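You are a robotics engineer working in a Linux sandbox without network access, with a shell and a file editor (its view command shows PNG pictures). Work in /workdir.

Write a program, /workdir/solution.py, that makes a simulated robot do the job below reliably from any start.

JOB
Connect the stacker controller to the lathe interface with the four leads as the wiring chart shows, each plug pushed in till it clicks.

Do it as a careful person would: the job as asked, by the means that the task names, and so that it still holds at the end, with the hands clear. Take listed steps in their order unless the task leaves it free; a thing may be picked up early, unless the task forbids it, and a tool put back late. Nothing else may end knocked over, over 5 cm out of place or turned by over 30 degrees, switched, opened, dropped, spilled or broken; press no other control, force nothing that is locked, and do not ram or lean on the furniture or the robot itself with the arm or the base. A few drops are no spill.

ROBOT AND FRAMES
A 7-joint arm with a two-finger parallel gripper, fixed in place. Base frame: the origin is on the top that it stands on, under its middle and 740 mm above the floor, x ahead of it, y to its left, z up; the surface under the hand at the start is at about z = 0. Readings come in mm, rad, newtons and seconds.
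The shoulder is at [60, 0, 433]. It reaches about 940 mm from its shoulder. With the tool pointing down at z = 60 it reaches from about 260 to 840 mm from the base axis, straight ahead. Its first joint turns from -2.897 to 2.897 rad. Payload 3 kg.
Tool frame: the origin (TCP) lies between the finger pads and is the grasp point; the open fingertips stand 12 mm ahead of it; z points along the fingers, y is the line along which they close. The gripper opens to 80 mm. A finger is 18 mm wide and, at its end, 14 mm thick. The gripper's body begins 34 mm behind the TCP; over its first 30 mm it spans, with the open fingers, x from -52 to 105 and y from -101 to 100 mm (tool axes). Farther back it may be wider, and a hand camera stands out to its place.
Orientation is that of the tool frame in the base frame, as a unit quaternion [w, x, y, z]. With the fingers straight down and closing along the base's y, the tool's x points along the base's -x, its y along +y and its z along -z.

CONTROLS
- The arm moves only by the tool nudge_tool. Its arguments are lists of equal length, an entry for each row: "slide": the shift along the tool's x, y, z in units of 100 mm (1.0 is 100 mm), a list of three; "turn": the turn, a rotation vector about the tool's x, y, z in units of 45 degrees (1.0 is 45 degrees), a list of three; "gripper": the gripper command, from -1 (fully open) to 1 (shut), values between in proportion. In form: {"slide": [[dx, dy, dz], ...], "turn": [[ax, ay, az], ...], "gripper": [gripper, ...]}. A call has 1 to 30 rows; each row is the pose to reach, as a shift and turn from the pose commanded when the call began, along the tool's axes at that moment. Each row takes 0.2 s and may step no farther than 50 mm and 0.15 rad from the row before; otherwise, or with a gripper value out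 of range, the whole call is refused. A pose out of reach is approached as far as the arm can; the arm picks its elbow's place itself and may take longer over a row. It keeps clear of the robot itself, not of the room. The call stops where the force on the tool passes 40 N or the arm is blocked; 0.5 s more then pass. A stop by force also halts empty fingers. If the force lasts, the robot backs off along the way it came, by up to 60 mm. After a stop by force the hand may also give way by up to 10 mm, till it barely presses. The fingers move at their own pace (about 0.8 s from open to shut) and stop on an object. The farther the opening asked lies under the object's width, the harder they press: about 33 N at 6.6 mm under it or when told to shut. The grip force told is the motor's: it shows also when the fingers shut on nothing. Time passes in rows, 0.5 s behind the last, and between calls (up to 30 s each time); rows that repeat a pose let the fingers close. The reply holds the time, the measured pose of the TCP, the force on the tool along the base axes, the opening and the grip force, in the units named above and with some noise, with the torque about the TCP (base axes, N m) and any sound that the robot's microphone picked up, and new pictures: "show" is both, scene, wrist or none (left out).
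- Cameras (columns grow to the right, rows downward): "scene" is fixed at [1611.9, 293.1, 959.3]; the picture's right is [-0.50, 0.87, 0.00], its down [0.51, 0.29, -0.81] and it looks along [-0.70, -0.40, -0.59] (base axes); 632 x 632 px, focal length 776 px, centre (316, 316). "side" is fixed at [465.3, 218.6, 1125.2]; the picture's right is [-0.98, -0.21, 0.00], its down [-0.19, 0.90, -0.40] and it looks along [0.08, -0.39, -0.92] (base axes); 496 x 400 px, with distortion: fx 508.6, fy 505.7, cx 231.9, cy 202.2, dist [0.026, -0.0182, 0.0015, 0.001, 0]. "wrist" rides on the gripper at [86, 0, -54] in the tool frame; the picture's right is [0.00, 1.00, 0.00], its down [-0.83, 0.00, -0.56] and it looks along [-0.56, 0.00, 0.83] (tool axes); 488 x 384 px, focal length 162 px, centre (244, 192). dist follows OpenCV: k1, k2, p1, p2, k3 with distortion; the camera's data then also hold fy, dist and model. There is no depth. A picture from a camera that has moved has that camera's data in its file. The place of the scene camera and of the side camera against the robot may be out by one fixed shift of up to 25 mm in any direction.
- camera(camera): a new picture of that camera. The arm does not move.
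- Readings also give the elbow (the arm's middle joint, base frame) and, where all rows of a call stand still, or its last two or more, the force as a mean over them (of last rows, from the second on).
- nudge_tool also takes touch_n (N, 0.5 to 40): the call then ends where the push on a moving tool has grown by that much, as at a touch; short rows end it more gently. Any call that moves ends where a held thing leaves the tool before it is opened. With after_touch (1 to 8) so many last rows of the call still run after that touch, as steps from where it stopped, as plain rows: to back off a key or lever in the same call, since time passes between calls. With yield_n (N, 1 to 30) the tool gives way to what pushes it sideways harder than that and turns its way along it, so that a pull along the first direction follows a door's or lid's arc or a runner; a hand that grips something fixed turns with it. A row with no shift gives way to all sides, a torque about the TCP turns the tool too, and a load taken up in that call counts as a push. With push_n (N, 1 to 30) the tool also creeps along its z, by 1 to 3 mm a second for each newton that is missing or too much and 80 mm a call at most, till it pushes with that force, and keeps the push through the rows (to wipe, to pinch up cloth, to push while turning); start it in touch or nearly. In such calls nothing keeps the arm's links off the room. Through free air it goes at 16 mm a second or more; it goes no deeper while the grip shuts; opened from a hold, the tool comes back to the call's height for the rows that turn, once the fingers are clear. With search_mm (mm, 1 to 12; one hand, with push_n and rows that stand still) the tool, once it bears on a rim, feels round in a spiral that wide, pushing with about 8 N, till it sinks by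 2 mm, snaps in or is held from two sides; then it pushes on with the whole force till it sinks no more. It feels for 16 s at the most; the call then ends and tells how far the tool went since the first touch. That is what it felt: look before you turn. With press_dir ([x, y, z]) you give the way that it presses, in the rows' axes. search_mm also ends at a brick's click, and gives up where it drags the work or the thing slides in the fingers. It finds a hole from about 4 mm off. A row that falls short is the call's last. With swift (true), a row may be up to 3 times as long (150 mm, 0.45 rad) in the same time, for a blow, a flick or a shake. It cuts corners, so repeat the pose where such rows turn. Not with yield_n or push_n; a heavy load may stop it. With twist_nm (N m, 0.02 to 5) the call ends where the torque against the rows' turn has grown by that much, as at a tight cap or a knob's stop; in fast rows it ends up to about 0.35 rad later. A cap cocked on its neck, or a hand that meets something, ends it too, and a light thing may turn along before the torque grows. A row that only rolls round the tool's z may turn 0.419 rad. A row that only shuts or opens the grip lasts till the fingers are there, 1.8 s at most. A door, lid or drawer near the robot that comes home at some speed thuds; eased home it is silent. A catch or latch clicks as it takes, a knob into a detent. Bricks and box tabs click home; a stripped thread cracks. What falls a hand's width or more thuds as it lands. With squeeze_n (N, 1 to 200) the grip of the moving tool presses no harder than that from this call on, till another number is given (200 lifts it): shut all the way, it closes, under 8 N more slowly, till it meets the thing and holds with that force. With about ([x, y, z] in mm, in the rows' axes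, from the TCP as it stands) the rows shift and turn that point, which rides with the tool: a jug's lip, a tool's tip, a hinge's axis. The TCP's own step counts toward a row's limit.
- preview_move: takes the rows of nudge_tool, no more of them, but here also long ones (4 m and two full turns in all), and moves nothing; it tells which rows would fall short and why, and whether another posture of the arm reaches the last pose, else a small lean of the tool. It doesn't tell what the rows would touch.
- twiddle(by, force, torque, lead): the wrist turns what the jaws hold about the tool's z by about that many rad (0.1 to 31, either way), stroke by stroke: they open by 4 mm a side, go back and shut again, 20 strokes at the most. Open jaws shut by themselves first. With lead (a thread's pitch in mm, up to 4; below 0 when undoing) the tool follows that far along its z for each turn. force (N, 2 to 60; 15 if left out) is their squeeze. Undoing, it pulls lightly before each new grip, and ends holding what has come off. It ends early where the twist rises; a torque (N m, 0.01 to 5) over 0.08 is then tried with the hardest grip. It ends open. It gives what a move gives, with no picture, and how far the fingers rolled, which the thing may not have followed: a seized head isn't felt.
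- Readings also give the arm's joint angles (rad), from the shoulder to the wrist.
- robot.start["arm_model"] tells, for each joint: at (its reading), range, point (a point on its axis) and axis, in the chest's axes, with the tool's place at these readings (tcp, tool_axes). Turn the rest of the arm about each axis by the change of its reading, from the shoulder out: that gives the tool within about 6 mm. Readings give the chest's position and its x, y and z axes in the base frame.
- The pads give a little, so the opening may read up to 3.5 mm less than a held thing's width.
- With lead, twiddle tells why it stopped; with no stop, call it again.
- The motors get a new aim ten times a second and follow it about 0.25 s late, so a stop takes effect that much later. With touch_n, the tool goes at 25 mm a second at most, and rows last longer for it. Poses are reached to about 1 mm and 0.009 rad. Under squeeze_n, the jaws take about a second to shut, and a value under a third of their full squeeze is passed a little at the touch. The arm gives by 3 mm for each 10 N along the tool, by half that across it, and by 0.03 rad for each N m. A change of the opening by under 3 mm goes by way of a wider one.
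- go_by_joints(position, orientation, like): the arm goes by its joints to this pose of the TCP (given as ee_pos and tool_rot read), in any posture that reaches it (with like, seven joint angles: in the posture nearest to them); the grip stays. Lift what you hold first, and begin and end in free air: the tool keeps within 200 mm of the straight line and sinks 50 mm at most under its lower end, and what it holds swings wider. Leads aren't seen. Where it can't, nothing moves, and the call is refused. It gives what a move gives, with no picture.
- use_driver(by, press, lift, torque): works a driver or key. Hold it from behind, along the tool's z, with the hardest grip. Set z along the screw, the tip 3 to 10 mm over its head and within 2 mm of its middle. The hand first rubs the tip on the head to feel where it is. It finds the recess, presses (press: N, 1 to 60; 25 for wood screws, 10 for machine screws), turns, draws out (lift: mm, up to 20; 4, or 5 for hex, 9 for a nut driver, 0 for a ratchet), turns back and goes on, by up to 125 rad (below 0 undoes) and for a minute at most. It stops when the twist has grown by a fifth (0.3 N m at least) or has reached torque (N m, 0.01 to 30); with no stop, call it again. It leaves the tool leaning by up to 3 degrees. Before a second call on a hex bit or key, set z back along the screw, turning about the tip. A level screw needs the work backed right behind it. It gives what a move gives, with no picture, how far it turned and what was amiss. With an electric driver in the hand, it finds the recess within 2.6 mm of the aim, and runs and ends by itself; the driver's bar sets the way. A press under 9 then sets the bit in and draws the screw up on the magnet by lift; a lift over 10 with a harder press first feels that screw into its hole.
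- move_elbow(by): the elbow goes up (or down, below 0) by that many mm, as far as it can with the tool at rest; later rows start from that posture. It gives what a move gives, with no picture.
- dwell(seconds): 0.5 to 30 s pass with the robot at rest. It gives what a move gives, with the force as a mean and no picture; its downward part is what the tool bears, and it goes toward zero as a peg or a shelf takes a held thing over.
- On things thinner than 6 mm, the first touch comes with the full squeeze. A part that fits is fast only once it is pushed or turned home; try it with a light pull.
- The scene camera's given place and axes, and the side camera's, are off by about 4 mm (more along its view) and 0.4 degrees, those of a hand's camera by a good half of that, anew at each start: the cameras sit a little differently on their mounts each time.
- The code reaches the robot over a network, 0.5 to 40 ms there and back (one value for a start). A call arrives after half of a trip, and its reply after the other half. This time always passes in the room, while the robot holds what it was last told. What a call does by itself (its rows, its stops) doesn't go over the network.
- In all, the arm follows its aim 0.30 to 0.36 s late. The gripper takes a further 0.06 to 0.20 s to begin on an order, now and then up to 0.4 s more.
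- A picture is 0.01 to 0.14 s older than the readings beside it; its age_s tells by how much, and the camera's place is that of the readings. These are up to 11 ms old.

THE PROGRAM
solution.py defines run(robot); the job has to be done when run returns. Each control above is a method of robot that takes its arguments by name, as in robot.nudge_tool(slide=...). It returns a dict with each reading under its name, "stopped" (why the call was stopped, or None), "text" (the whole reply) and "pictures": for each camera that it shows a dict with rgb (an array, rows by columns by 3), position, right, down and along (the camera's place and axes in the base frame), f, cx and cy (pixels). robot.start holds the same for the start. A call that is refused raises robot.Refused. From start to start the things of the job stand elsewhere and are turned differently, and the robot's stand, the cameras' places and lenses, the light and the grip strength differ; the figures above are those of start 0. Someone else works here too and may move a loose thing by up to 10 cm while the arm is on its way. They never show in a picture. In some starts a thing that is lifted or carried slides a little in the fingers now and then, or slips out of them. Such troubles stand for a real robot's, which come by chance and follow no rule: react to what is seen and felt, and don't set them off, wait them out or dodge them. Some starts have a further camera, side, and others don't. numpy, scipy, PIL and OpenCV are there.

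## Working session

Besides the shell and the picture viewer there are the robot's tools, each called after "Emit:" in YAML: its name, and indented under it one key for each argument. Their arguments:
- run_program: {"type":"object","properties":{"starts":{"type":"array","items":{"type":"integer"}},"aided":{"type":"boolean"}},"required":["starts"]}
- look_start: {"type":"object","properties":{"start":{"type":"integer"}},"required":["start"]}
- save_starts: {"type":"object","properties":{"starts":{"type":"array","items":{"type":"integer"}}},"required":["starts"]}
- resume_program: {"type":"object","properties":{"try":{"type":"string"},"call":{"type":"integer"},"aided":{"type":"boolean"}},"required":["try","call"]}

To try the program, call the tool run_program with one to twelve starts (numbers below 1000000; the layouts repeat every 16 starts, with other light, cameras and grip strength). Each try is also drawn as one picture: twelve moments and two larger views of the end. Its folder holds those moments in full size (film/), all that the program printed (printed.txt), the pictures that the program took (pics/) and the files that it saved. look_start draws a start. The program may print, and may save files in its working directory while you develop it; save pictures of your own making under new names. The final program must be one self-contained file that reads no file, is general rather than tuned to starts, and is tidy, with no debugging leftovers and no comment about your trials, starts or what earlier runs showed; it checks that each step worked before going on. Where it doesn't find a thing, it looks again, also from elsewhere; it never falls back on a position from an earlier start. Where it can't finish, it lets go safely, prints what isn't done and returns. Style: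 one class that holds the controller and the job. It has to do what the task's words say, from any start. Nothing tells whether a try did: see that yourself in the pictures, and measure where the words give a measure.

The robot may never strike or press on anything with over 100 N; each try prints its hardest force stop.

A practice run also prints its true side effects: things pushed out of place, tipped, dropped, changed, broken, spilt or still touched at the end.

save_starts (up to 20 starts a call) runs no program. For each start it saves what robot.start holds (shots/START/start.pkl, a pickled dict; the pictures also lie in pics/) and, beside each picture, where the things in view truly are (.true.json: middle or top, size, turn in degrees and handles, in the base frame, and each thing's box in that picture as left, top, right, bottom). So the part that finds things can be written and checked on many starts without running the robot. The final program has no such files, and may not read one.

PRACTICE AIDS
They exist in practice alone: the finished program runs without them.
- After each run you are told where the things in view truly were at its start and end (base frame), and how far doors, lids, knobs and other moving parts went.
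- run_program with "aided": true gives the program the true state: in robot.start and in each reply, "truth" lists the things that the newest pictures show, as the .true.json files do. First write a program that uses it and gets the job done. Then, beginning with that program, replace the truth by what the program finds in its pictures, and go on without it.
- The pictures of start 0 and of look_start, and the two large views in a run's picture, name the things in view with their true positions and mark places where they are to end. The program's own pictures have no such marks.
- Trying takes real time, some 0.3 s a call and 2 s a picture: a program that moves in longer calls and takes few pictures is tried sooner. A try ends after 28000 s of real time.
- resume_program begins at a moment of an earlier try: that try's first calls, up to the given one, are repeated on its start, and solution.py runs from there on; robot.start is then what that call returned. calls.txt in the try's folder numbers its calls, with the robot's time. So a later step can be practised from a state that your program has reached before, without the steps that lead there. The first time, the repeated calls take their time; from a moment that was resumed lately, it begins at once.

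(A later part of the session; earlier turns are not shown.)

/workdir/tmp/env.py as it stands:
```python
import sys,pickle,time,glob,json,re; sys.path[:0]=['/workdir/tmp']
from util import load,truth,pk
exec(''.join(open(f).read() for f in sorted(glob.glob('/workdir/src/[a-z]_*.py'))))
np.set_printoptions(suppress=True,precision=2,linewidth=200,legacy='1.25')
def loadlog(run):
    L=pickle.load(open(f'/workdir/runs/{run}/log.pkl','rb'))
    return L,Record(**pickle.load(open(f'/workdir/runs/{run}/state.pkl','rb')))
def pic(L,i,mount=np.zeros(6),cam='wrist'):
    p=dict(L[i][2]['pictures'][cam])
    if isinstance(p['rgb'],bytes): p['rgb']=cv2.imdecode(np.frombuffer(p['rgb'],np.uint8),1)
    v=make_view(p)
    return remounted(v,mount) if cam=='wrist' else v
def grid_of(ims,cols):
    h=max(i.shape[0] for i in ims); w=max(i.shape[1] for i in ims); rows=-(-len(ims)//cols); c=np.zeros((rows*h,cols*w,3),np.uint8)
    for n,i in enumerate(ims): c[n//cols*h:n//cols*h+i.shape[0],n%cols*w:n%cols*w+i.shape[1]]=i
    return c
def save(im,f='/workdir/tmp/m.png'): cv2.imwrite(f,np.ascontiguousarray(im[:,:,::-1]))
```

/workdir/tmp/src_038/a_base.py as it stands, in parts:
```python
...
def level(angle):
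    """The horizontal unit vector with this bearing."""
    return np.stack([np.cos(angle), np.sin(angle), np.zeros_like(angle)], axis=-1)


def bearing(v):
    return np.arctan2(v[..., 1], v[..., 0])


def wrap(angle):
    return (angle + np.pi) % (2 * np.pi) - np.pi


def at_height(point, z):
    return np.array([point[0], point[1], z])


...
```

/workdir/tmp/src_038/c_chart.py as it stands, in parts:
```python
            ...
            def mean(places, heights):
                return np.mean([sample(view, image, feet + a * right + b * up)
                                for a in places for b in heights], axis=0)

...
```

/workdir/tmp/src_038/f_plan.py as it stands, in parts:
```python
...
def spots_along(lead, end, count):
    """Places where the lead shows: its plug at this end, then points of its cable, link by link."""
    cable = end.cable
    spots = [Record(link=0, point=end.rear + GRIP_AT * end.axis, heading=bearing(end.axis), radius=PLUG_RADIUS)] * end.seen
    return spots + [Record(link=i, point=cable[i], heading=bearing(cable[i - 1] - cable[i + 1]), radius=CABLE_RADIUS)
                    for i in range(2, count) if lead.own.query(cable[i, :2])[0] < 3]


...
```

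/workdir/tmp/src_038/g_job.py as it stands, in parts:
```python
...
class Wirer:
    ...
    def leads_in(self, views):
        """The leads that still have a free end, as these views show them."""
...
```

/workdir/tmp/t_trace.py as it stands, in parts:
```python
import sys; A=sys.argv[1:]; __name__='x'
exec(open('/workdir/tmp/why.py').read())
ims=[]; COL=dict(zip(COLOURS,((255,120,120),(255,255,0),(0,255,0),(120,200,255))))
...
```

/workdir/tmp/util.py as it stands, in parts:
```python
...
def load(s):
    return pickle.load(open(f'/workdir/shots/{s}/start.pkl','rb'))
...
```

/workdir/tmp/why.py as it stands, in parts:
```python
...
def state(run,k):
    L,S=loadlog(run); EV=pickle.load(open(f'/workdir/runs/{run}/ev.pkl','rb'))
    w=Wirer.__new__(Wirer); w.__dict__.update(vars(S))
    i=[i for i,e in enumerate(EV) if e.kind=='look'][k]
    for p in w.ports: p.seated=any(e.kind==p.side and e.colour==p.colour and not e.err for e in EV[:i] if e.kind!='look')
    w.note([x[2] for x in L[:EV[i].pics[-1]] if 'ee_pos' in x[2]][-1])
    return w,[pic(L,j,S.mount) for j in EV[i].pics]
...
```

Emit:
run_program:
  starts: [74,75,76,77,78,79,80,81,82,83,84,85]

```text
start 74: the program ran to its end; ended at 600 s after 225 calls; force stops 0; side effects: none; picture: runs/038_start74/film.png
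truly, at the start (base frame, mm): yellow lead middle [362.0, -455.0, 3.0]; yellow plug middle [554.0, -665.0, 7.0], turned -137.0 degrees; yellow plug middle [170.0, -244.0, 7.0], turned -136.0 degrees; blue lead middle [473.0, -378.0, 5.0]; blue plug middle [644.0, -597.0, 7.0], turned 58.0 degrees; blue plug middle [313.0, -149.0, 7.0], turned -130.0 degrees; red lead middle [255.0, -435.0, 3.0]; red plug middle [450.0, -642.0, 7.0], turned -136.0 degrees; red plug middle [61.0, -227.0, 7.0], turned -136.0 degrees; green lead middle [425.0, -331.0, 3.0]; green plug middle [655.0, -499.0, 7.0], turned -122.0 degrees; green plug middle [197.0, -161.0, 7.0], turned -125.0 degrees
truly, at the end (base frame, mm): yellow lead middle [349.0, -430.0, 21.0]; yellow plug middle [372.0, -632.0, 50.0], turned 124.0 degrees; yellow plug middle [145.0, -406.0, 50.0], turned -42.0 degrees; blue lead middle [287.0, -385.0, 27.0]; blue plug middle [336.0, -597.0, 50.0], turned -46.0 degrees; blue plug middle [75.0, -336.0, 50.0], turned -45.0 degrees; red lead middle [353.0, -443.0, 27.0]; red plug middle [301.0, -562.0, 50.0], turned -45.0 degrees; red plug middle [181.0, -442.0, 50.0], turned -128.0 degrees; green lead middle [288.0, -351.0, 24.0]; green plug middle [265.0, -526.0, 50.0], turned -31.0 degrees; green plug middle [110.0, -371.0, 50.0], turned -94.0 degrees
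All four leads are connected as the chart shows.
steps 9
real 501 calls 225

start 75: the program ran to its end; ended at 623 s after 233 calls; force stops 0; side effects: none; picture: runs/038_start75/film.png
truly, at the start (base frame, mm): yellow lead middle [566.0, -119.0, 3.0]; yellow plug middle [846.0, -73.0, 7.0], turned -82.0 degrees; yellow plug middle [283.0, -156.0, 7.0], turned -80.0 degrees; blue lead middle [606.0, -35.0, 5.0]; blue plug middle [885.0, -28.0, 7.0], turned 101.0 degrees; blue plug middle [347.0, 56.0, 7.0], turned -127.0 degrees; red lead middle [506.0, -96.0, 4.0]; red plug middle [788.0, -122.0, 7.0], turned -94.0 degrees; red plug middle [224.0, -71.0, 7.0], turned -96.0 degrees; green lead middle [573.0, 30.0, 3.0]; green plug middle [854.0, 81.0, 7.0], turned -76.0 degrees; green plug middle [295.0, -31.0, 7.0], turned -78.0 degrees
truly, at the end (base frame, mm): yellow lead middle [583.0, -61.0, 23.0]; yellow plug middle [760.0, -185.0, 50.0], turned -8.0 degrees; yellow plug middle [440.0, -184.0, 51.0], turned -32.0 degrees; blue lead middle [539.0, -75.0, 24.0]; blue plug middle [710.0, -185.0, 50.0], turned 0.0 degrees; blue plug middle [340.0, -185.0, 50.0], turned -37.0 degrees; red lead middle [629.0, -77.0, 30.0]; red plug middle [660.0, -184.0, 49.0], turned 84.0 degrees; red plug middle [490.0, -185.0, 50.0], turned 0.0 degrees; green lead middle [499.0, -46.0, 21.0]; green plug middle [610.0, -185.0, 50.0], turned 158.0 degrees; green plug middle [390.0, -185.0, 50.0], turned -140.0 degrees
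All four leads are connected as the chart shows.
steps 8
real 608 calls 233

start 76: the program ran to its end; ended at 643 s after 215 calls; force stops 0; side effects: none; picture: runs/038_start76/film.png
truly, at the start (base frame, mm): yellow lead middle [509.0, -228.0, 4.0]; yellow plug middle [792.0, -219.0, 7.0], turned -85.0 degrees; yellow plug middle [226.0, -228.0, 7.0], turned -91.0 degrees; blue lead middle [399.0, -163.0, 6.0]; blue plug middle [680.0, -116.0, 7.0], turned -85.0 degrees; blue plug middle [117.0, -195.0, 7.0], turned 89.0 degrees; red lead middle [583.0, -224.0, 3.0]; red plug middle [856.0, -157.0, 7.0], turned -78.0 degrees; red plug middle [309.0, -279.0, 7.0], turned -87.0 degrees; green lead middle [419.0, -179.0, 3.0]; green plug middle [700.0, -167.0, 7.0], turned -78.0 degrees; green plug middle [139.0, -158.0, 7.0], turned -90.0 degrees
truly, at the end (base frame, mm): yellow lead middle [496.0, -207.0, 22.0]; yellow plug middle [660.0, -335.0, 50.0], turned -18.0 degrees; yellow plug middle [340.0, -335.0, 50.0], turned 25.0 degrees; blue lead middle [427.0, -217.0, 29.0]; blue plug middle [610.0, -335.0, 49.0], turned -180.0 degrees; blue plug middle [240.0, -335.0, 50.0], turned -180.0 degrees; red lead middle [454.0, -195.0, 22.0]; red plug middle [560.0, -335.0, 50.0], turned -13.0 degrees; red plug middle [390.0, -334.0, 50.0], turned -37.0 degrees; green lead middle [411.0, -194.0, 25.0]; green plug middle [510.0, -335.0, 50.0], turned -6.0 degrees; green plug middle [290.0, -335.0, 50.0], turned 30.0 degrees
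Trying again: none of the free plugs can be got hold of.
All four leads are connected as the chart shows.
steps 10
real 707 calls 215

start 77: the program ran to its end; ended at 589 s after 203 calls; force stops 0; side effects: none; picture: runs/038_start77/film.png
truly, at the start (base frame, mm): yellow lead middle [367.0, -250.0, 3.0]; yellow plug middle [648.0, -206.0, 7.0], turned -80.0 degrees; yellow plug middle [85.0, -293.0, 7.0], turned -80.0 degrees; blue lead middle [552.0, -188.0, 3.0]; blue plug middle [832.0, -149.0, 7.0], turned -84.0 degrees; blue plug middle [274.0, -236.0, 7.0], turned -84.0 degrees; red lead middle [534.0, -283.0, 3.0]; red plug middle [815.0, -244.0, 7.0], turned -81.0 degrees; red plug middle [252.0, -322.0, 7.0], turned -81.0 degrees; green lead middle [520.0, -184.0, 4.0]; green plug middle [804.0, -200.0, 7.0], turned -91.0 degrees; green plug middle [238.0, -173.0, 7.0], turned -89.0 degrees
truly, at the end (base frame, mm): yellow lead middle [497.0, -207.0, 22.0]; yellow plug middle [660.0, -335.0, 50.0], turned -24.0 degrees; yellow plug middle [340.0, -335.0, 50.0], turned 12.0 degrees; blue lead middle [428.0, -216.0, 34.0]; blue plug middle [610.0, -335.0, 50.0], turned -3.0 degrees; blue plug middle [240.0, -335.0, 50.0], turned 135.0 degrees; red lead middle [453.0, -195.0, 24.0]; red plug middle [560.0, -335.0, 50.0], turned -42.0 degrees; red plug middle [390.0, -334.0, 49.0], turned 95.0 degrees; green lead middle [410.0, -194.0, 23.0]; green plug middle [510.0, -335.0, 50.0], turned 4.0 degrees; green plug middle [290.0, -335.0, 50.0], turned 157.0 degrees
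All four leads are connected as the chart shows.
steps 8
real 577 calls 203

start 78: the program ran to its end; ended at 904 s after 304 calls; force stops 0; side effects: none; picture: runs/038_start78/film.png
truly, at the start (base frame, mm): yellow lead middle [543.0, 201.0, 4.0]; yellow plug middle [696.0, 441.0, 7.0], turned -35.0 degrees; yellow plug middle [397.0, -42.0, 7.0], turned -35.0 degrees; blue lead middle [400.0, 271.0, 3.0]; blue plug middle [599.0, 475.0, 7.0], turned -43.0 degrees; blue plug middle [201.0, 68.0, 7.0], turned -43.0 degrees; red lead middle [523.0, 197.0, 3.0]; red plug middle [728.0, 390.0, 7.0], turned -44.0 degrees; red plug middle [343.0, -21.0, 7.0], turned -34.0 degrees; green lead middle [419.0, 127.0, 3.0]; green plug middle [606.0, 342.0, 7.0], turned -39.0 degrees; green plug middle [234.0, -88.0, 7.0], turned -40.0 degrees
truly, at the end (base frame, mm): yellow lead middle [496.0, 203.0, 21.0]; yellow plug middle [703.0, 230.0, 50.0], turned 7.0 degrees; yellow plug middle [477.0, 4.0, 50.0], turned -136.0 degrees; blue lead middle [456.0, 146.0, 23.0]; blue plug middle [668.0, 195.0, 50.0], turned -78.0 degrees; blue plug middle [406.0, -67.0, 50.0], turned -151.0 degrees; red lead middle [449.0, 155.0, 38.0]; red plug middle [632.0, 160.0, 50.0], turned 49.0 degrees; red plug middle [512.0, 39.0, 50.0], turned -112.0 degrees; green lead middle [425.0, 147.0, 22.0]; green plug middle [597.0, 124.0, 50.0], turned 6.0 degrees; green plug middle [442.0, -31.0, 50.0], turned -152.0 degrees
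Trying again: none of the free plugs can be got hold of.
All four leads are connected as the chart shows.
steps 14
real 997 calls 304

start 79: the program ran to its end; ended at 676 s after 228 calls; force stops 0; side effects: none; picture: runs/038_start79/film.png
truly, at the start (base frame, mm): yellow lead middle [470.0, 103.0, 3.0]; yellow plug middle [682.0, 294.0, 7.0], turned -48.0 degrees; yellow plug middle [257.0, -86.0, 7.0], turned -47.0 degrees; blue lead middle [505.0, 281.0, 6.0]; blue plug middle [729.0, 452.0, 7.0], turned 121.0 degrees; blue plug middle [261.0, 145.0, 7.0], turned -78.0 degrees; red lead middle [575.0, 216.0, 3.0]; red plug middle [788.0, 405.0, 7.0], turned -47.0 degrees; red plug middle [362.0, 27.0, 7.0], turned -45.0 degrees; green lead middle [397.0, 238.0, 3.0]; green plug middle [599.0, 437.0, 7.0], turned -49.0 degrees; green plug middle [186.0, 50.0, 7.0], turned -58.0 degrees
truly, at the end (base frame, mm): yellow lead middle [461.0, 240.0, 21.0]; yellow plug middle [668.0, 266.0, 50.0], turned -134.0 degrees; yellow plug middle [442.0, 39.0, 50.0], turned -176.0 degrees; blue lead middle [422.0, 184.0, 29.0]; blue plug middle [632.0, 230.0, 50.0], turned 45.0 degrees; blue plug middle [371.0, -31.0, 50.0], turned 55.0 degrees; red lead middle [433.0, 235.0, 20.0]; red plug middle [597.0, 195.0, 50.0], turned 54.0 degrees; red plug middle [477.0, 75.0, 50.0], turned -148.0 degrees; green lead middle [387.0, 183.0, 25.0]; green plug middle [562.0, 160.0, 50.0], turned 37.0 degrees; green plug middle [406.0, 4.0, 50.0], turned -128.0 degrees
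All four leads are connected as the chart shows.
steps 9
real 647 calls 228

start 80: the program ran to its end; ended at 588 s after 208 calls; force stops 0; side effects: none; picture: runs/038_start80/film.png
truly, at the start (base frame, mm): yellow lead middle [552.0, -181.0, 3.0]; yellow plug middle [830.0, -125.0, 7.0], turned -86.0 degrees; yellow plug middle [271.0, -225.0, 7.0], turned -80.0 degrees; blue lead middle [540.0, -149.0, 5.0]; blue plug middle [818.0, -208.0, 7.0], turned -95.0 degrees; blue plug middle [260.0, -97.0, 7.0], turned -96.0 degrees; red lead middle [399.0, -287.0, 3.0]; red plug middle [682.0, -308.0, 7.0], turned -93.0 degrees; red plug middle [115.0, -266.0, 7.0], turned -93.0 degrees; green lead middle [432.0, -138.0, 3.0]; green plug middle [712.0, -127.0, 7.0], turned -95.0 degrees; green plug middle [151.0, -136.0, 7.0], turned -101.0 degrees
truly, at the end (base frame, mm): yellow lead middle [484.0, -211.0, 22.0]; yellow plug middle [660.0, -335.0, 50.0], turned -172.0 degrees; yellow plug middle [340.0, -334.0, 50.0], turned 173.0 degrees; blue lead middle [440.0, -223.0, 25.0]; blue plug middle [610.0, -335.0, 50.0], turned -152.0 degrees; blue plug middle [240.0, -334.0, 50.0], turned 180.0 degrees; red lead middle [475.0, -189.0, 25.0]; red plug middle [560.0, -334.0, 50.0], turned 180.0 degrees; red plug middle [390.0, -334.0, 50.0], turned -135.0 degrees; green lead middle [404.0, -194.0, 27.0]; green plug middle [510.0, -334.0, 50.0], turned -7.0 degrees; green plug middle [290.0, -334.0, 50.0], turned -156.0 degrees
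Trying again: there is no room for the fingers at the red lead.
All four leads are connected as the chart shows.
steps 9
real 616 calls 208

start 81: the program ran to its end; ended at 670 s after 220 calls; force stops 0; side effects: none; picture: runs/038_start81/film.png
truly, at the start (base frame, mm): yellow lead middle [337.0, 304.0, 3.0]; yellow plug middle [364.0, 586.0, 7.0], turned -4.0 degrees; yellow plug middle [311.0, 23.0, 7.0], turned 0.0 degrees; blue lead middle [197.0, 308.0, 4.0]; blue plug middle [164.0, 556.0, 7.0], turned 153.0 degrees; blue plug middle [266.0, 53.0, 7.0], turned -10.0 degrees; red lead middle [300.0, 409.0, 4.0]; red plug middle [268.0, 690.0, 7.0], turned 8.0 degrees; red plug middle [339.0, 128.0, 7.0], turned -2.0 degrees; green lead middle [202.0, 327.0, 3.0]; green plug middle [202.0, 611.0, 7.0], turned 0.0 degrees; green plug middle [192.0, 44.0, 7.0], turned -1.0 degrees
truly, at the end (base frame, mm): yellow lead middle [256.0, 449.0, 22.0]; yellow plug middle [385.0, 610.0, 50.0], turned -90.0 degrees; yellow plug middle [385.0, 290.0, 50.0], turned 72.0 degrees; blue lead middle [269.0, 374.0, 29.0]; blue plug middle [385.0, 560.0, 50.0], turned 90.0 degrees; blue plug middle [385.0, 190.0, 50.0], turned 90.0 degrees; red lead middle [239.0, 428.0, 25.0]; red plug middle [385.0, 510.0, 50.0], turned 90.0 degrees; red plug middle [385.0, 340.0, 50.0], turned -90.0 degrees; green lead middle [245.0, 354.0, 25.0]; green plug middle [385.0, 460.0, 50.0], turned 75.0 degrees; green plug middle [385.0, 240.0, 50.0], turned 144.0 degrees
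All four leads are connected as the chart shows.
steps 9
real 609 calls 220

start 82: the program ran to its end; ended at 676 s after 229 calls; force stops 0; side effects: none; picture: runs/038_start82/film.png
truly, at the start (base frame, mm): yellow lead middle [401.0, -244.0, 3.0]; yellow plug middle [686.0, -233.0, 7.0], turned -86.0 degrees; yellow plug middle [117.0, -255.0, 7.0], turned -86.0 degrees; blue lead middle [361.0, -168.0, 3.0]; blue plug middle [644.0, -153.0, 7.0], turned -78.0 degrees; blue plug middle [78.0, -165.0, 7.0], turned -89.0 degrees; red lead middle [342.0, -344.0, 3.0]; red plug middle [626.0, -356.0, 7.0], turned -92.0 degrees; red plug middle [57.0, -331.0, 7.0], turned -91.0 degrees; green lead middle [385.0, -205.0, 7.0]; green plug middle [650.0, -114.0, 7.0], turned 116.0 degrees; green plug middle [108.0, -212.0, 7.0], turned -104.0 degrees
truly, at the end (base frame, mm): yellow lead middle [397.0, -257.0, 22.0]; yellow plug middle [560.0, -385.0, 50.0], turned -22.0 degrees; yellow plug middle [240.0, -385.0, 50.0], turned 91.0 degrees; blue lead middle [298.0, -309.0, 40.0]; blue plug middle [510.0, -385.0, 50.0], turned -111.0 degrees; blue plug middle [140.0, -384.0, 50.0], turned 70.0 degrees; red lead middle [380.0, -240.0, 22.0]; red plug middle [460.0, -385.0, 50.0], turned -34.0 degrees; red plug middle [290.0, -384.0, 50.0], turned -171.0 degrees; green lead middle [342.0, -261.0, 34.0]; green plug middle [410.0, -385.0, 50.0], turned 0.0 degrees; green plug middle [190.0, -385.0, 50.0], turned 0.0 degrees
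All four leads are connected as the chart shows.
steps 10
real 609 calls 229

start 83: the program ran to its end; ended at 633 s after 230 calls; force stops 0; side effects: none; picture: runs/038_start83/film.png
truly, at the start (base frame, mm): yellow lead middle [455.0, -315.0, 3.0]; yellow plug middle [739.0, -304.0, 7.0], turned -87.0 degrees; yellow plug middle [171.0, -326.0, 7.0], turned -86.0 degrees; blue lead middle [515.0, -64.0, 3.0]; blue plug middle [799.0, -54.0, 7.0], turned -87.0 degrees; blue plug middle [230.0, -74.0, 7.0], turned -87.0 degrees; red lead middle [322.0, -304.0, 3.0]; red plug middle [606.0, -292.0, 7.0], turned -87.0 degrees; red plug middle [37.0, -316.0, 7.0], turned -86.0 degrees; green lead middle [449.0, -153.0, 3.0]; green plug middle [732.0, -122.0, 7.0], turned -82.0 degrees; green plug middle [166.0, -185.0, 7.0], turned -83.0 degrees
truly, at the end (base frame, mm): yellow lead middle [446.0, -207.0, 21.0]; yellow plug middle [610.0, -335.0, 50.0], turned -134.0 degrees; yellow plug middle [290.0, -335.0, 50.0], turned 12.0 degrees; blue lead middle [377.0, -218.0, 28.0]; blue plug middle [560.0, -335.0, 50.0], turned -173.0 degrees; blue plug middle [190.0, -335.0, 50.0], turned 179.0 degrees; red lead middle [425.0, -191.0, 21.0]; red plug middle [510.0, -335.0, 50.0], turned 0.0 degrees; red plug middle [340.0, -335.0, 50.0], turned 156.0 degrees; green lead middle [365.0, -194.0, 26.0]; green plug middle [460.0, -335.0, 50.0], turned -30.0 degrees; green plug middle [240.0, -335.0, 50.0], turned -180.0 degrees
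Trying again: the red plug is not where it was seen.
All four leads are connected as the chart shows.
steps 10
real 588 calls 230

start 84: the program ran to its end; ended at 644 s after 203 calls; force stops 0; side effects: none; picture: runs/038_start84/film.png
truly, at the start (base frame, mm): yellow lead middle [434.0, -309.0, 4.0]; yellow plug middle [712.0, -327.0, 7.0], turned -83.0 degrees; yellow plug middle [155.0, -275.0, 7.0], turned -88.0 degrees; blue lead middle [405.0, -129.0, 3.0]; blue plug middle [689.0, -108.0, 7.0], turned -85.0 degrees; blue plug middle [121.0, -150.0, 7.0], turned -85.0 degrees; red lead middle [408.0, -286.0, 3.0]; red plug middle [683.0, -247.0, 7.0], turned -92.0 degrees; red plug middle [135.0, -332.0, 7.0], turned -94.0 degrees; green lead middle [283.0, -181.0, 3.0]; green plug middle [562.0, -127.0, 7.0], turned -66.0 degrees; green plug middle [4.0, -236.0, 7.0], turned -78.0 degrees
truly, at the end (base frame, mm): yellow lead middle [399.0, -257.0, 22.0]; yellow plug middle [560.0, -385.0, 50.0], turned -43.0 degrees; yellow plug middle [240.0, -385.0, 50.0], turned 152.0 degrees; blue lead middle [326.0, -267.0, 26.0]; blue plug middle [510.0, -385.0, 50.0], turned -39.0 degrees; blue plug middle [140.0, -384.0, 50.0], turned 31.0 degrees; red lead middle [378.0, -240.0, 21.0]; red plug middle [460.0, -385.0, 50.0], turned -118.0 degrees; red plug middle [290.0, -385.0, 50.0], turned -180.0 degrees; green lead middle [326.0, -257.0, 29.0]; green plug middle [410.0, -385.0, 50.0], turned 0.0 degrees; green plug middle [190.0, -384.0, 51.0], turned -2.0 degrees
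All four leads are connected as the chart shows.
steps 9
real 653 calls 203

start 85: the program ran to its end; ended at 723 s after 252 calls; force stops 0; side effects: none; picture: runs/038_start85/film.png
truly, at the start (base frame, mm): yellow lead middle [350.0, -206.0, 3.0]; yellow plug middle [634.0, -190.0, 7.0], turned -86.0 degrees; yellow plug middle [66.0, -221.0, 7.0], turned -85.0 degrees; blue lead middle [572.0, -9.0, 3.0]; blue plug middle [855.0, 20.0, 7.0], turned -83.0 degrees; blue plug middle [289.0, -39.0, 7.0], turned -83.0 degrees; red lead middle [552.0, -238.0, 3.0]; red plug middle [836.0, -234.0, 7.0], turned -88.0 degrees; red plug middle [267.0, -242.0, 7.0], turned -88.0 degrees; green lead middle [554.0, -109.0, 3.0]; green plug middle [837.0, -82.0, 7.0], turned -83.0 degrees; green plug middle [270.0, -137.0, 7.0], turned -83.0 degrees
truly, at the end (base frame, mm): yellow lead middle [501.0, -156.0, 25.0]; yellow plug middle [660.0, -285.0, 50.0], turned -4.0 degrees; yellow plug middle [340.0, -285.0, 50.0], turned -26.0 degrees; blue lead middle [426.0, -168.0, 29.0]; blue plug middle [610.0, -285.0, 50.0], turned -2.0 degrees; blue plug middle [240.0, -285.0, 50.0], turned 53.0 degrees; red lead middle [477.0, -140.0, 20.0]; red plug middle [560.0, -284.0, 50.0], turned 172.0 degrees; red plug middle [389.0, -284.0, 50.0], turned 52.0 degrees; green lead middle [401.0, -146.0, 21.0]; green plug middle [510.0, -285.0, 50.0], turned -41.0 degrees; green plug middle [290.0, -285.0, 50.0], turned 14.0 degrees
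Trying again: the lead slipped out of the fingers.
All four leads are connected as the chart shows.
steps 11
real 684 calls 252
```

```bash
cd /workdir; for s in 76 78; do echo == $s; grep -E "@ PLAN|! plan|see_leads|recover" runs/038_start$s/log.txt | cut -c1-170 | grep -v "^= see_leads"; done; cat tmp/why.py; cat tmp/maps.py
```

```text
== 76
> see_leads
@ PLAN 1 yellow lathe cost 195 [ 228.7 -226.6   15.7  179.9   25.     0. ] top 119
> see_leads
@ PLAN 3 yellow stacker cost 9 [ 780.7 -221.2   15.7  367.4   25.     0. ] top 119
> see_leads
@ PLAN 5 red stacker cost 231 [ 844.8 -161.3   15.7  367.4   25.     0. ] top 360
> see_leads
@ PLAN 7 red lathe cost 94 [ 497.8 -197.8   15.7  269.9   25.     0. ] top 119
> see_leads
@ PLAN 9 blue stacker cost 259 [ 672.8 -119.    15.7  359.9   25.     0. ] top 260
> see_leads
@ PLAN 11 blue lathe cost 100 [ 426.7 -120.3   15.7  209.9   25.     0. ] top 110
> see_leads
> recover
> see_leads
@ PLAN 14 green shift cost 278 [ 698.8 -169.2   13.   187.4    0.     0. ] top 78
> see_leads
@ PLAN 16 green lathe cost 242 [ 212.8 -160.5   15.7  179.9   25.     0. ] top 119
> see_leads
@ PLAN 18 green stacker cost 11 [ 750.8 -145.1   15.7  359.9   25.     0. ] top 119
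== 78
> see_leads
@ PLAN 1 yellow stacker cost 220 [692.6 438.7  15.7 412.6  25.    0. ] top 360
> see_leads
@ PLAN 3 yellow lathe cost 99 [498.2 211.2  15.7 277.6  25.    0. ] top 119
> see_leads
@ PLAN 5 blue stacker cost 244 [594.9 471.2  15.7 405.1  25.    0. ] top 180
> see_leads
@ PLAN 7 blue lathe cost 8 [300.6 171.4  15.7 255.1  25.    0. ] top 110
> see_leads
@ PLAN 9 green stacker cost 238 [603.6 341.1  15.7 412.6  25.    0. ] top 119
> see_leads
@ PLAN 11 green lathe cost 10 [273.  -46.7  15.7 225.1  25.    0. ] top 119
> see_leads
@ PLAN 13 red shift cost 272 [723.7 385.1  15.7 405.1  25.    0. ] top 81
> see_leads
> recover
> see_leads
@ PLAN 16 red shift cost 203 [575.2 386.4  13.  405.1   0.    0. ] top 78
> see_leads
@ PLAN 18 red shift cost 124 [510.5 369.1  13.  247.6   0.    0. ] top 78
> see_leads
@ PLAN 20 red stacker cost 126 [514.5 339.5  15.7 412.6  25.    0. ] top 119
> see_leads
@ PLAN 22 red shift cost 141 [301.2 -89.   15.7  52.6  25.    0. ] top 81
> see_leads
@ PLAN 24 red stacker cost 260 [627.3 163.9  59.5 315.1  25.    0. ] top 550
> see_leads
@ PLAN 26 red lathe cost 11 [333.5 330.9  15.7 412.6  25.    0. ] top 119
exec(open('/workdir/tmp/env.py').read())
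# why.py run look_index : replays the planning of one step
def state(run,k):
    L,S=loadlog(run); EV=pickle.load(open(f'/workdir/runs/{run}/ev.pkl','rb'))
    w=Wirer.__new__(Wirer); w.__dict__.update(vars(S))
    i=[i for i,e in enumerate(EV) if e.kind=='look'][k]
    for p in w.ports: p.seated=any(e.kind==p.side and e.colour==p.colour and not e.err for e in EV[:i] if e.kind!='look')
    w.note([x[2] for x in L[:EV[i].pics[-1]] if 'ee_pos' in x[2]][-1])
    return w,[pic(L,j,S.mount) for j in EV[i].pics]
if __name__=='__main__':
    w,views=state(sys.argv[1],int(sys.argv[2])); b=w.bench; obs=w.obstacles()
    uv=lambda p:(round((p[:3]-b.middle)@b.along),round((p[:3]-b.middle)@b.out))
    for l in w.leads_in(views):
        print(l.colour,[(uv(e.rear),round(np.degrees(wrap(bearing(e.axis)-bearing(b.along)))),e.seen,len(e.cable),[round(float(f)) for g in [plug_grasp(e,x) for x in LEANS] for f in (clearance(g,obs),reach_margin(g),finger_gap(l.others,g,PLUG_JAWS))]) for e in l.ends])
        for p in sorted(plan_for(l,[],b,obs),key=lambda p:p.cost)[:int(sys.argv[3]) if len(sys.argv)>3 else 4]:
            above=shifted(p.grasp,up=40); q=best_posture(w.arm,through(above,[above,p.grasp,*p.stops],40),w.things())
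            print('   ','C' if p.port else 'S' if p.jaws else 'W',round(p.cost),uv(p.grasp),'lean',round(np.degrees(p.grasp[4])),'->',uv(p.stops[min(2,len(p.stops)-1)]),'roll',round(np.degrees(p.stops[-1,5])),round(p.stops[:,2].max()),None if q is None else q.round(1))
exec(open('/workdir/tmp/env.py').read())
# maps.py run[:a:b] ...   one ortho map per look, with the plan that followed
ims=[]
COL=dict(zip(COLOURS,((255,120,120),(255,255,0),(0,255,0),(120,200,255))))
for arg in sys.argv[1:]:
    run,*r=arg.split(':'); L,S=loadlog(run); EV=pickle.load(open(f'/workdir/runs/{run}/ev.pkl','rb'))
    w=Wirer.__new__(Wirer); w.__dict__.update(vars(S)); w.ports=[]; obs=w.obstacles()
    b=S.bench; n=np.cross(UP,b.along); step=2.8
    grid=plane_grid(b.middle+230*b.out+5*UP-20*b.along,b.along,-n,980,540,step)
    px=lambda q:(int(((np.r_[q[:2],0]-grid[0,0])@b.along)/step),int(((np.r_[q[:2],0]-grid[0,0])@-n)/step))
    looks=[i for i,e in enumerate(EV) if e.kind=='look']
    for k,i in list(enumerate(looks))[slice(*map(int,r)) if r else slice(None)]:
        e=EV[i]; V=[pic(L,j,S.mount) for j in e.pics[:2]]; d=[np.linalg.norm(grid-v.place,axis=2) for v in V]
        im=np.where((d[0]<d[1])[...,None],sample(V[0],V[0].rgb,grid),sample(V[1],V[1].rgb,grid)).copy()
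        m=distance_to(grid,obs)<0; im[m]=im[m]//2
        for c,rear,axis,seen in e.ends: cv2.circle(im,px(rear+62*axis),2,COL[c] if seen else (255,0,255),-1)
        t=''
        if i+1<len(EV) and EV[i+1].kind!='look':
            p=EV[i+1]; pts=[px(q) for q in [p.grasp,*p.stops]]
            cv2.polylines(im,[np.array(pts)],False,(255,255,255),1); cv2.circle(im,pts[0],5,(255,255,255),1)
            if p.pred: cv2.arrowedLine(im,px(p.pred.rear[0]),px(p.pred.rear[0]+53*p.pred.axis[0]),(255,255,255),1,tipLength=.3)
            t=f'{p.colour} {p.kind} c{p.cost:.0f} z{p.stops[:,2].max():.0f}'
            cv2.putText(im,p.err[:50],(3,26),0,.4,(255,150,255),1)
        cv2.putText(im,f'{run.split("start")[1]}.{k} #{e.pics[0]} {t}',(3,12),0,.42,(255,255,0),1); ims.append(im)
save(grid_of(ims,4))
```

```bash
cd /workdir && grep -E "@ PLAN|! plan" runs/034_start66/log.txt | cut -c1-170; python3 tmp/why.py 034_start66 9 2>&1 | tail -30
```

```text
@ PLAN 1 blue shift cost 103 [ 462.1 -166.8   13.   171.     0.     0. ] top 78
@ PLAN 3 red shift cost 111 [  60.9 -330.9   16.     0.    35.     0. ] top 81
@ PLAN 5 red lathe cost 165 [  -9.2 -302.9   15.7  180.    25.     0. ] top 440
@ PLAN 7 red stacker cost 97 [ 509.5 -221.7   15.7  285.    25.     0. ] top 119
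@ PLAN 9 blue stacker cost 236 [ 782.8 -228.2   15.7  345.    25.     0. ] top 119
@ PLAN 11 blue lathe cost 19 [ 238.7 -140.5   15.7  195.    25.     0. ] top 110
@ PLAN 13 yellow stacker cost 275 [ 682.8 -234.5   15.7  360.    25.     0. ] top 260
@ PLAN 15 yellow lathe cost 96 [ 206.8 -260.8   15.7  180.    25.     0. ] top 119
@ PLAN 17 green lathe cost 278 [ 176.8 -238.7   15.7  187.5   25.     0. ] top 119
@ PLAN 19 green shift cost 100 [ 660.8 -178.8   13.   195.     0.     0. ] top 78
@ PLAN 21 green shift cost 124 [ 630.8 -194.8   13.   195.     0.     0. ] top 78
@ PLAN 23 green shift cost 150 [ 602.8 -212.8   13.   195.     0.     0. ] top 78
@ PLAN 25 green shift cost 176 [ 568.8 -214.9   13.   195.     0.     0. ] top 78
@ PLAN 27 green shift cost 245 [ 535.4 -242.    15.7  223.    25.     0. ] top 81
! plan there is no room for the fingers at the green lead
@ PLAN 29 green shift cost 296 [ 610.8 -218.8   13.   195.     0.     0. ] top 78
@ PLAN 31 green shift cost 251 [ 646.8 -220.7   13.   187.5    0.     0. ] top 78
@ PLAN 33 green lathe cost 387 [ 189.7 -376.7   60.   270.    24.7    0. ] top 440
@ PLAN 35 green lathe cost 317 [ 189.7 -377.6   60.   270.    24.7    0. ] top 440
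@ PLAN 37 green shift cost 148 [ 583.  -302.    17.3  322.5    0.    10. ] top 82
@ PLAN 39 green stacker cost 9 [ 596.8 -230.6   15.7  360.    25.     0. ] top 119
green [((293, 217), 15, True, 27, [84, -13, 58, 70, -13, 58])]
    S 100 (311, 222) lean 0 -> (274, 207) roll 0 78 [-0.6  0.9  0.3  1.8 -0.5  0.5 -0.2]
    S 102 (255, 204) lean 0 -> (270, 167) roll 0 78 [-0.7  0.8  0.3  2.  -0.6  0.4 -0.4]
    S 104 (311, 222) lean 25 -> (274, 207) roll 0 81 [-0.5  1.1  0.3  1.4 -0.5  1.2 -0.2]
    S 107 (255, 204) lean 25 -> (270, 167) roll 0 81 [-0.6  0.9  0.3  1.7 -0.7  1.  -0.3]
```

```bash
cd /workdir && cat > tmp/sh1.py <<'E'
exec(open('/workdir/tmp/env.py').read())
import glob
# all shifts by the plug: planned move and turn against what was seen next
for d in sorted(glob.glob('/workdir/runs/03[02468]_start*')):
    run=d.split('/')[-1]
    try: EV=pickle.load(open(d+'/ev.pkl','rb')); S=Record(**pickle.load(open(d+'/state.pkl','rb')))
    except Exception as e: continue
    b=S.bench
    if b is None: continue
    uv=lambda p:(round((p[:3]-b.middle)@b.along),round((p[:3]-b.middle)@b.out))
    for i,e in enumerate(EV):
        if e.kind in('shift','sweep') and not e.err and i+1<len(EV):
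            bef=[x for x in EV[i-1].ends if x[0]==e.colour]; aft=[x for x in EV[i+1].ends if x[0]==e.colour]
            if not bef or not aft: continue
            x=min(bef,key=lambda x:np.linalg.norm(x[1][:2]-e.grasp[:2])); y=min(aft,key=lambda y:np.linalg.norm(y[1][:2]-e.stops[-1,:2]))
            nxt=next((n for n in EV[i+1:] if n.kind!='look' and n.colour==e.colour),None)
            print(run,e.colour,e.kind,'half' if len(bef)==1 else 'free','d%3.0f'%np.linalg.norm(x[1][:2]-e.grasp[:2]),uv(e.grasp),'->',uv(e.stops[-1]),'turn %4.0f'%np.degrees(e.stops[-1,3]-e.grasp[3]),'got %4.0f'%np.degrees(wrap(bearing(y[2])-bearing(x[2]))),'head %4.0f'%np.degrees(wrap(bearing(x[2])-bearing(b.along))),'next',nxt and nxt.kind)
E
python3 tmp/sh1.py
```

```text
030_start41 green shift free d 19 (-306, 89) -> (-346, 89) turn  -25 got  -15 head  173 next lathe
030_start41 yellow shift half d 19 (338, 55) -> (353, 92) turn  -25 got   -7 head  -15 next stacker
030_start42 red shift free d 19 (-288, 85) -> (-181, 190) turn  -50 got  -52 head -180 next lathe
030_start43 yellow shift free d 19 (285, 132) -> (207, 210) turn   25 got   30 head  -15 next stacker
030_start43 yellow shift half d 40 (12, 184) -> (49, 169) turn   25 got   30 head -113 next lathe
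030_start44 green shift half d195 (171, 266) -> (101, 295) turn    0 got   30 head -158 next lathe
030_start44 blue shift free d 80 (14, 148) -> (-14, 177) turn   25 got  -30 head   75 next shift
030_start44 blue shift free d 99 (-19, 158) -> (-19, 158) turn   25 got   15 head   45 next stacker
030_start46 red shift free d 19 (334, 111) -> (228, 217) turn    0 got    0 head    0 next stacker
030_start49 red shift free d 40 (336, 91) -> (307, 161) turn  -25 got  -30 head   15 next stacker
030_start50 blue shift free d158 (112, 234) -> (262, 234) turn  -25 got  -30 head   15 next stacker
030_start50 red shift free d 19 (-289, 68) -> (-342, 121) turn  -25 got  -22 head -180 next lathe
030_start50 green shift free d 19 (361, 249) -> (439, 327) turn    0 got    7 head   15 next shift
030_start50 green shift free d 19 (433, 319) -> (448, 356) turn  -25 got   -7 head   23 next lathe
030_start50 yellow shift half d196 (63, 224) -> (248, 300) turn  -25 got   22 head -165 next lathe
030_start50 green shift free d 19 (443, 355) -> (443, 395) turn  -25 got   -7 head   38 next shift
030_start50 green shift free d 19 (441, 393) -> (413, 421) turn  -25 got    7 head   30 next shift
030_start50 green shift free d 19 (415, 425) -> (444, 356) turn  -25 got  -22 head   38 next stacker
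030_start50 green shift half d134 (175, 192) -> (253, 270) turn    0 got   38 head -180 next lathe
030_start50 green shift half d 60 (214, 204) -> (243, 232) turn   25 got   38 head -142 next lathe
032_start40 red shift half d 19 (-292, 5) -> (-370, 83) turn  -25 got   -7 head -173 next lathe
032_start40 yellow shift free d 19 (350, 51) -> (365, 88) turn    0 got    0 head   -8 next stacker
032_start40 green shift free d159 (-182, 140) -> (-284, 98) turn    0 got   -8 head  180 next shift
032_start40 green shift free d 40 (-401, 107) -> (-386, 70) turn    0 got    4 head  175 next shift
032_start40 green shift free d 40 (-385, 71) -> (-385, 31) turn    0 got    0 head  179 next shift
032_start40 green shift free d 40 (-384, 31) -> (-384, 71) turn    0 got   -8 head  179 next shift
032_start40 green shift free d 80 (-345, 66) -> (-308, 50) turn    0 got  -14 head  171 next lathe
032_start40 green shift half d135 (-31, 250) -> (-31, 290) turn   25 got   15 head -120 next stacker
032_start47 red shift free d 40 (310, 70) -> (310, 180) turn   25 got   45 head  -30 next stacker
032_start52 green shift half d 19 (-341, 164) -> (-394, 111) turn    0 got    0 head -165 next lathe
032_start53 yellow shift free d 19 (178, 111) -> (279, 153) turn    0 got    0 head    0 next shift
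032_start53 green shift half d 60 (-190, 162) -> (-84, 269) turn  -25 got   15 head -180 next lathe
032_start53 yellow shift free d 19 (282, 151) -> (297, 188) turn    0 got    0 head    0 next stacker
032_start54 red shift half d 40 (45, 268) -> (60, 305) turn  -25 got  -23 head -112 next lathe
032_start55 yellow shift free d 19 (321, 31) -> (374, 84) turn    0 got    0 head   -0 next stacker
032_start55 green shift free d 60 (135, 120) -> (319, 304) turn    0 got  -90 head    7 next stacker
032_start56 green shift free d138 (-210, 141) -> (-288, 64) turn    0 got  -33 head -180 next shift
032_start56 green shift free d 80 (-337, 88) -> (-337, 48) turn   25 got   37 head  147 next shift
032_start56 yellow sweep free d 41 (294, 41) -> (294, 130) turn    0 got    7 head   -7 next shift
032_start56 green shift free d 40 (-385, 49) -> (-385, 9) turn    0 got    7 head -172 next lathe
032_start56 yellow shift free d 40 (296, 137) -> (373, 215) turn    0 got    0 head    0 next stacker
032_start56 yellow shift half d100 (93, 214) -> (36, 353) turn  -25 got  -30 head  -75 next lathe
032_start57 green shift free d 19 (-305, 90) -> (-345, 90) turn  -25 got  -15 head  173 next lathe
032_start57 yellow shift half d 19 (335, 56) -> (350, 93) turn  -25 got  -23 head  -15 next stacker
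032_start57 green shift half d 19 (193, 196) -> (233, 196) turn    0 got    0 head    0 next stacker
032_start58 red shift free d 40 (-233, 135) -> (-131, 177) turn    0 got    0 head -173 next lathe
032_start58 red shift half d120 (106, 156) -> (69, 172) turn   25 got   -8 head  -23 next stacker
032_start59 yellow shift free d 19 (286, 131) -> (208, 209) turn   25 got   30 head  -15 next stacker
032_start60 red shift half d 80 (-58, 116) -> (-59, 376) turn  -50 got    7 head  -90 next lathe
032_start60 blue shift half d 60 (14, 250) -> (13, 290) turn  -25 got  -22 head -128 next lathe
032_start61 red shift half d 60 (142, 215) -> (195, 268) turn  -50 got  -38 head -112 next lathe
034_start62 red shift free d 19 (336, 111) -> (351, 148) turn    0 got   -7 head   -0 next stacker
034_start65 red sweep free d101 (-51, 59) -> (-51, 130) turn    0 got   30 head -180 next shift
034_start65 red shift half d 60 (-127, 122) -> (-27, 362) turn  -50 got  -82 head -157 next shift
034_start65 red shift half d 40 (-56, 362) -> (-16, 362) turn    0 got   -8 head  120 next lathe
034_start65 green shift free d 19 (205, 198) -> (242, 213) turn    0 got    0 head    8 next stacker
034_start66 blue shift free d158 (113, 234) -> (263, 234) turn  -25 got  -30 head   15 next stacker
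034_start66 red shift free d 19 (-289, 70) -> (-358, 98) turn    0 got    0 head  180 next lathe
034_start66 green shift half d 19 (311, 222) -> (274, 207) turn  -25 got    0 head   15 next shift
034_start66 green shift half d 19 (281, 206) -> (244, 191) turn  -25 got    0 head   15 next shift
034_start66 green shift half d 19 (253, 188) -> (213, 188) turn  -25 got    0 head   15 next shift
034_start66 green shift half d 19 (219, 186) -> (259, 186) turn  -25 got    0 head   15 next shift
034_start66 green shift half d 19 (261, 182) -> (301, 182) turn  -25 got   -7 head   15 next shift
034_start66 green shift half d 19 (297, 180) -> (257, 180) turn  -25 got    0 head    7 next lathe
034_start66 green shift half d 19 (233, 99) -> (233, 174) turn    0 got   38 head  -38 next stacker
034_start67 red shift half d100 (-40, 220) -> (-3, 235) turn    0 got  -15 head -105 next shift
034_start67 red shift half d 99 (0, 238) -> (0, 238) turn   25 got    0 head -120 next stacker
034_start68 green shift free d139 (52, 243) -> (292, 343) turn    0 got  -30 head   15 next lathe
034_start69 yellow shift free d 19 (175, 110) -> (175, 185) turn    0 got    7 head    0 next stacker
034_start69 yellow shift half d100 (100, 274) -> (100, 314) turn  -25 got   15 head -143 next lathe
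034_start69 yellow shift half d 40 (46, 293) -> (61, 330) turn    0 got   -7 head -128 next lathe
034_start70 red shift free d100 (-197, 111) -> (-55, 253) turn  -50 got  -22 head -165 next stacker
034_start71 yellow shift free d 19 (322, 30) -> (375, 83) turn    0 got    0 head   -0 next stacker
034_start71 green shift free d 60 (136, 122) -> (319, 307) turn    0 got  -90 head   -0 next stacker
034_start72 yellow shift free d 19 (353, 49) -> (353, 124) turn    0 got    7 head   -8 next stacker
034_start72 red shift half d 19 (-291, 11) -> (-392, 53) turn    0 got    8 head  180 next lathe
034_start72 green shift free d 99 (70, 133) -> (170, 374) turn   25 got  -45 head   -8 next stacker
034_start73 green shift free d 19 (-305, 90) -> (-345, 90) turn  -25 got   -8 head  173 next lathe
034_start73 red shift half d119 (123, 236) -> (152, 264) turn  -25 got   30 head -165 next lathe
038_start74 red shift free d 19 (-291, 82) -> (-185, 188) turn  -50 got  -52 head  180 next lathe
038_start76 green shift free d 19 (249, 182) -> (319, 211) turn    0 got    0 head    7 next lathe
038_start78 red shift free d 19 (335, 110) -> (229, 216) turn    0 got    0 head   -0 next shift
038_start78 red shift free d 19 (231, 216) -> (161, 245) turn    0 got   22 head   -0 next shift
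038_start78 red shift free d 19 (173, 249) -> (145, 221) turn  -25 got  -15 head   22 next stacker
038_start78 red shift half d 19 (-299, 74) -> (-377, -3) turn    0 got   30 head -173 next stacker
038_start79 red shift half d 40 (120, 269) -> (135, 306) turn  -25 got  -30 head  -97 next lathe
038_start81 red shift free d 60 (325, 78) -> (283, 179) turn   50 got   52 head   23 next stacker
038_start82 red shift free d 19 (-289, 70) -> (-342, 123) turn  -25 got  -22 head  180 next lathe
038_start82 green shift free d 19 (297, 286) -> (372, 286) turn  -25 got  -22 head   22 next stacker
038_start83 red shift half d 59 (-6, 232) -> (34, 232) turn   25 got  -16 head -134 next stacker
038_start84 green shift free d119 (68, 248) -> (308, 347) turn    0 got  -22 head   15 next lathe
038_start85 yellow shift free d 19 (175, 110) -> (175, 185) turn    0 got    7 head   -0 next stacker
038_start85 yellow shift half d100 (101, 273) -> (130, 342) turn  -25 got   -7 head -143 next lathe
```

```bash
cd /workdir && nproc && cat > tmp/sh2.py <<'E'
exec(open('/workdir/tmp/why.py').read().split("if __name__")[0])
import glob
from multiprocessing import Pool
def one(d):
    run=d.split('/')[-1]; out=[]
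    try: EV=pickle.load(open(d+'/ev.pkl','rb')); S=Record(**pickle.load(open(d+'/state.pkl','rb')))
    except Exception as e: return out
    if S.bench is None: return out
    looks=[i for i,e in enumerate(EV) if e.kind=='look']
    for i,e in enumerate(EV):
        if e.kind=='shift' and not e.err and i+1<len(EV):
            aft=[x for x in EV[i+1].ends if x[0]==e.colour and x[3]]
            if not aft: continue
            w,views=state(run,looks.index(i-1))
            leads=[l for l in w.leads_in(views) if l.colour==e.colour]
            if not leads or not leads[0].ends: continue
            end=min(leads[0].ends,key=lambda x:np.linalg.norm(x.rear[:2]-e.grasp[:2]))
            if not end.seen: continue
            sp=min(spots_along(leads[0],end,18),key=lambda s:np.linalg.norm(s.point[:2]-e.grasp[:2]))
            step=at_height(e.stops[-1]-e.grasp,0); turn=e.stops[-1,3]-e.grasp[3]
            y=min(aft,key=lambda y:np.linalg.norm(y[1][:2]-end.rear[:2]-step[:2]))
            ch=[wrap(bearing(sp.point+step-end.cable[min(sp.link+n,len(end.cable)-1)])-bearing(sp.point-end.cable[min(sp.link+n,len(end.cable)-1)])) for n in (6,9,12,16)]
            out.append([sp.link,turn,wrap(bearing(y[2])-bearing(end.axis)),np.linalg.norm(step),step@level(sp.heading),step@level(sp.heading+np.pi/2),*ch])
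    return out
if __name__=='__main__':
    R=sum(Pool(4).map(one,sorted(glob.glob('/workdir/runs/03[02468]_start*'))),[])
    np.save('/workdir/tmp/sh2.npy',np.array(R))
E
time python3 tmp/sh2.py && python3 - <<'E'
import numpy as np
R=np.load('/workdir/tmp/sh2.npy'); d=np.degrees
for name,m in (('plug',R[:,0]==0),('near',(R[:,0]>0)&(R[:,0]<=4)),('far',R[:,0]>4)):
    r=R[m]; print(name,len(r))
    for j,n in enumerate((6,9,12,16)):
        print('  n',n,[ (k,round(float(np.sqrt(np.mean(d(r[:,1]*k+(1-k)*r[:,6+j]-r[:,2])**2))))) for k in (0,.25,.5,.75,1)], np.linalg.lstsq(r[:,[1,6+j]],r[:,2],rcond=None)[0].round(2))
E
```

```text
2
plug 45
  n 6 [(0, 21), (0.25, 16), (0.5, 12), (0.75, 11), (1, 15)] [0.46 0.28]
  n 9 [(0, 15), (0.25, 12), (0.5, 10), (0.75, 11), (1, 15)] [0.47 0.4 ]
  n 12 [(0, 14), (0.25, 11), (0.5, 10), (0.75, 12), (1, 15)] [0.47 0.55]
  n 16 [(0, 13), (0.25, 11), (0.5, 10), (0.75, 12), (1, 15)] [0.47 0.72]
near 19
  n 6 [(0, 63), (0.25, 55), (0.5, 48), (0.75, 42), (1, 37)] [ 1.24 -0.31]
  n 9 [(0, 52), (0.25, 47), (0.5, 43), (0.75, 40), (1, 37)] [ 1.27 -0.4 ]
  n 12 [(0, 47), (0.25, 44), (0.5, 41), (0.75, 39), (1, 37)] [ 1.4  -0.64]
  n 16 [(0, 45), (0.25, 43), (0.5, 40), (0.75, 39), (1, 37)] [ 1.49 -0.97]
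far 19
  n 6 [(0, 82), (0.25, 76), (0.5, 70), (0.75, 66), (1, 63)] [ 0.56 -0.29]
  n 9 [(0, 73), (0.25, 70), (0.5, 67), (0.75, 65), (1, 63)] [ 0.71 -0.52]
  n 12 [(0, 68), (0.25, 66), (0.5, 65), (0.75, 64), (1, 63)] [ 0.94 -1.02]
  n 16 [(0, 66), (0.25, 65), (0.5, 64), (0.75, 63), (1, 63)] [ 1.15 -1.86]
real	1m17.619s
user	2m27.680s
sys	0m4.443s
```

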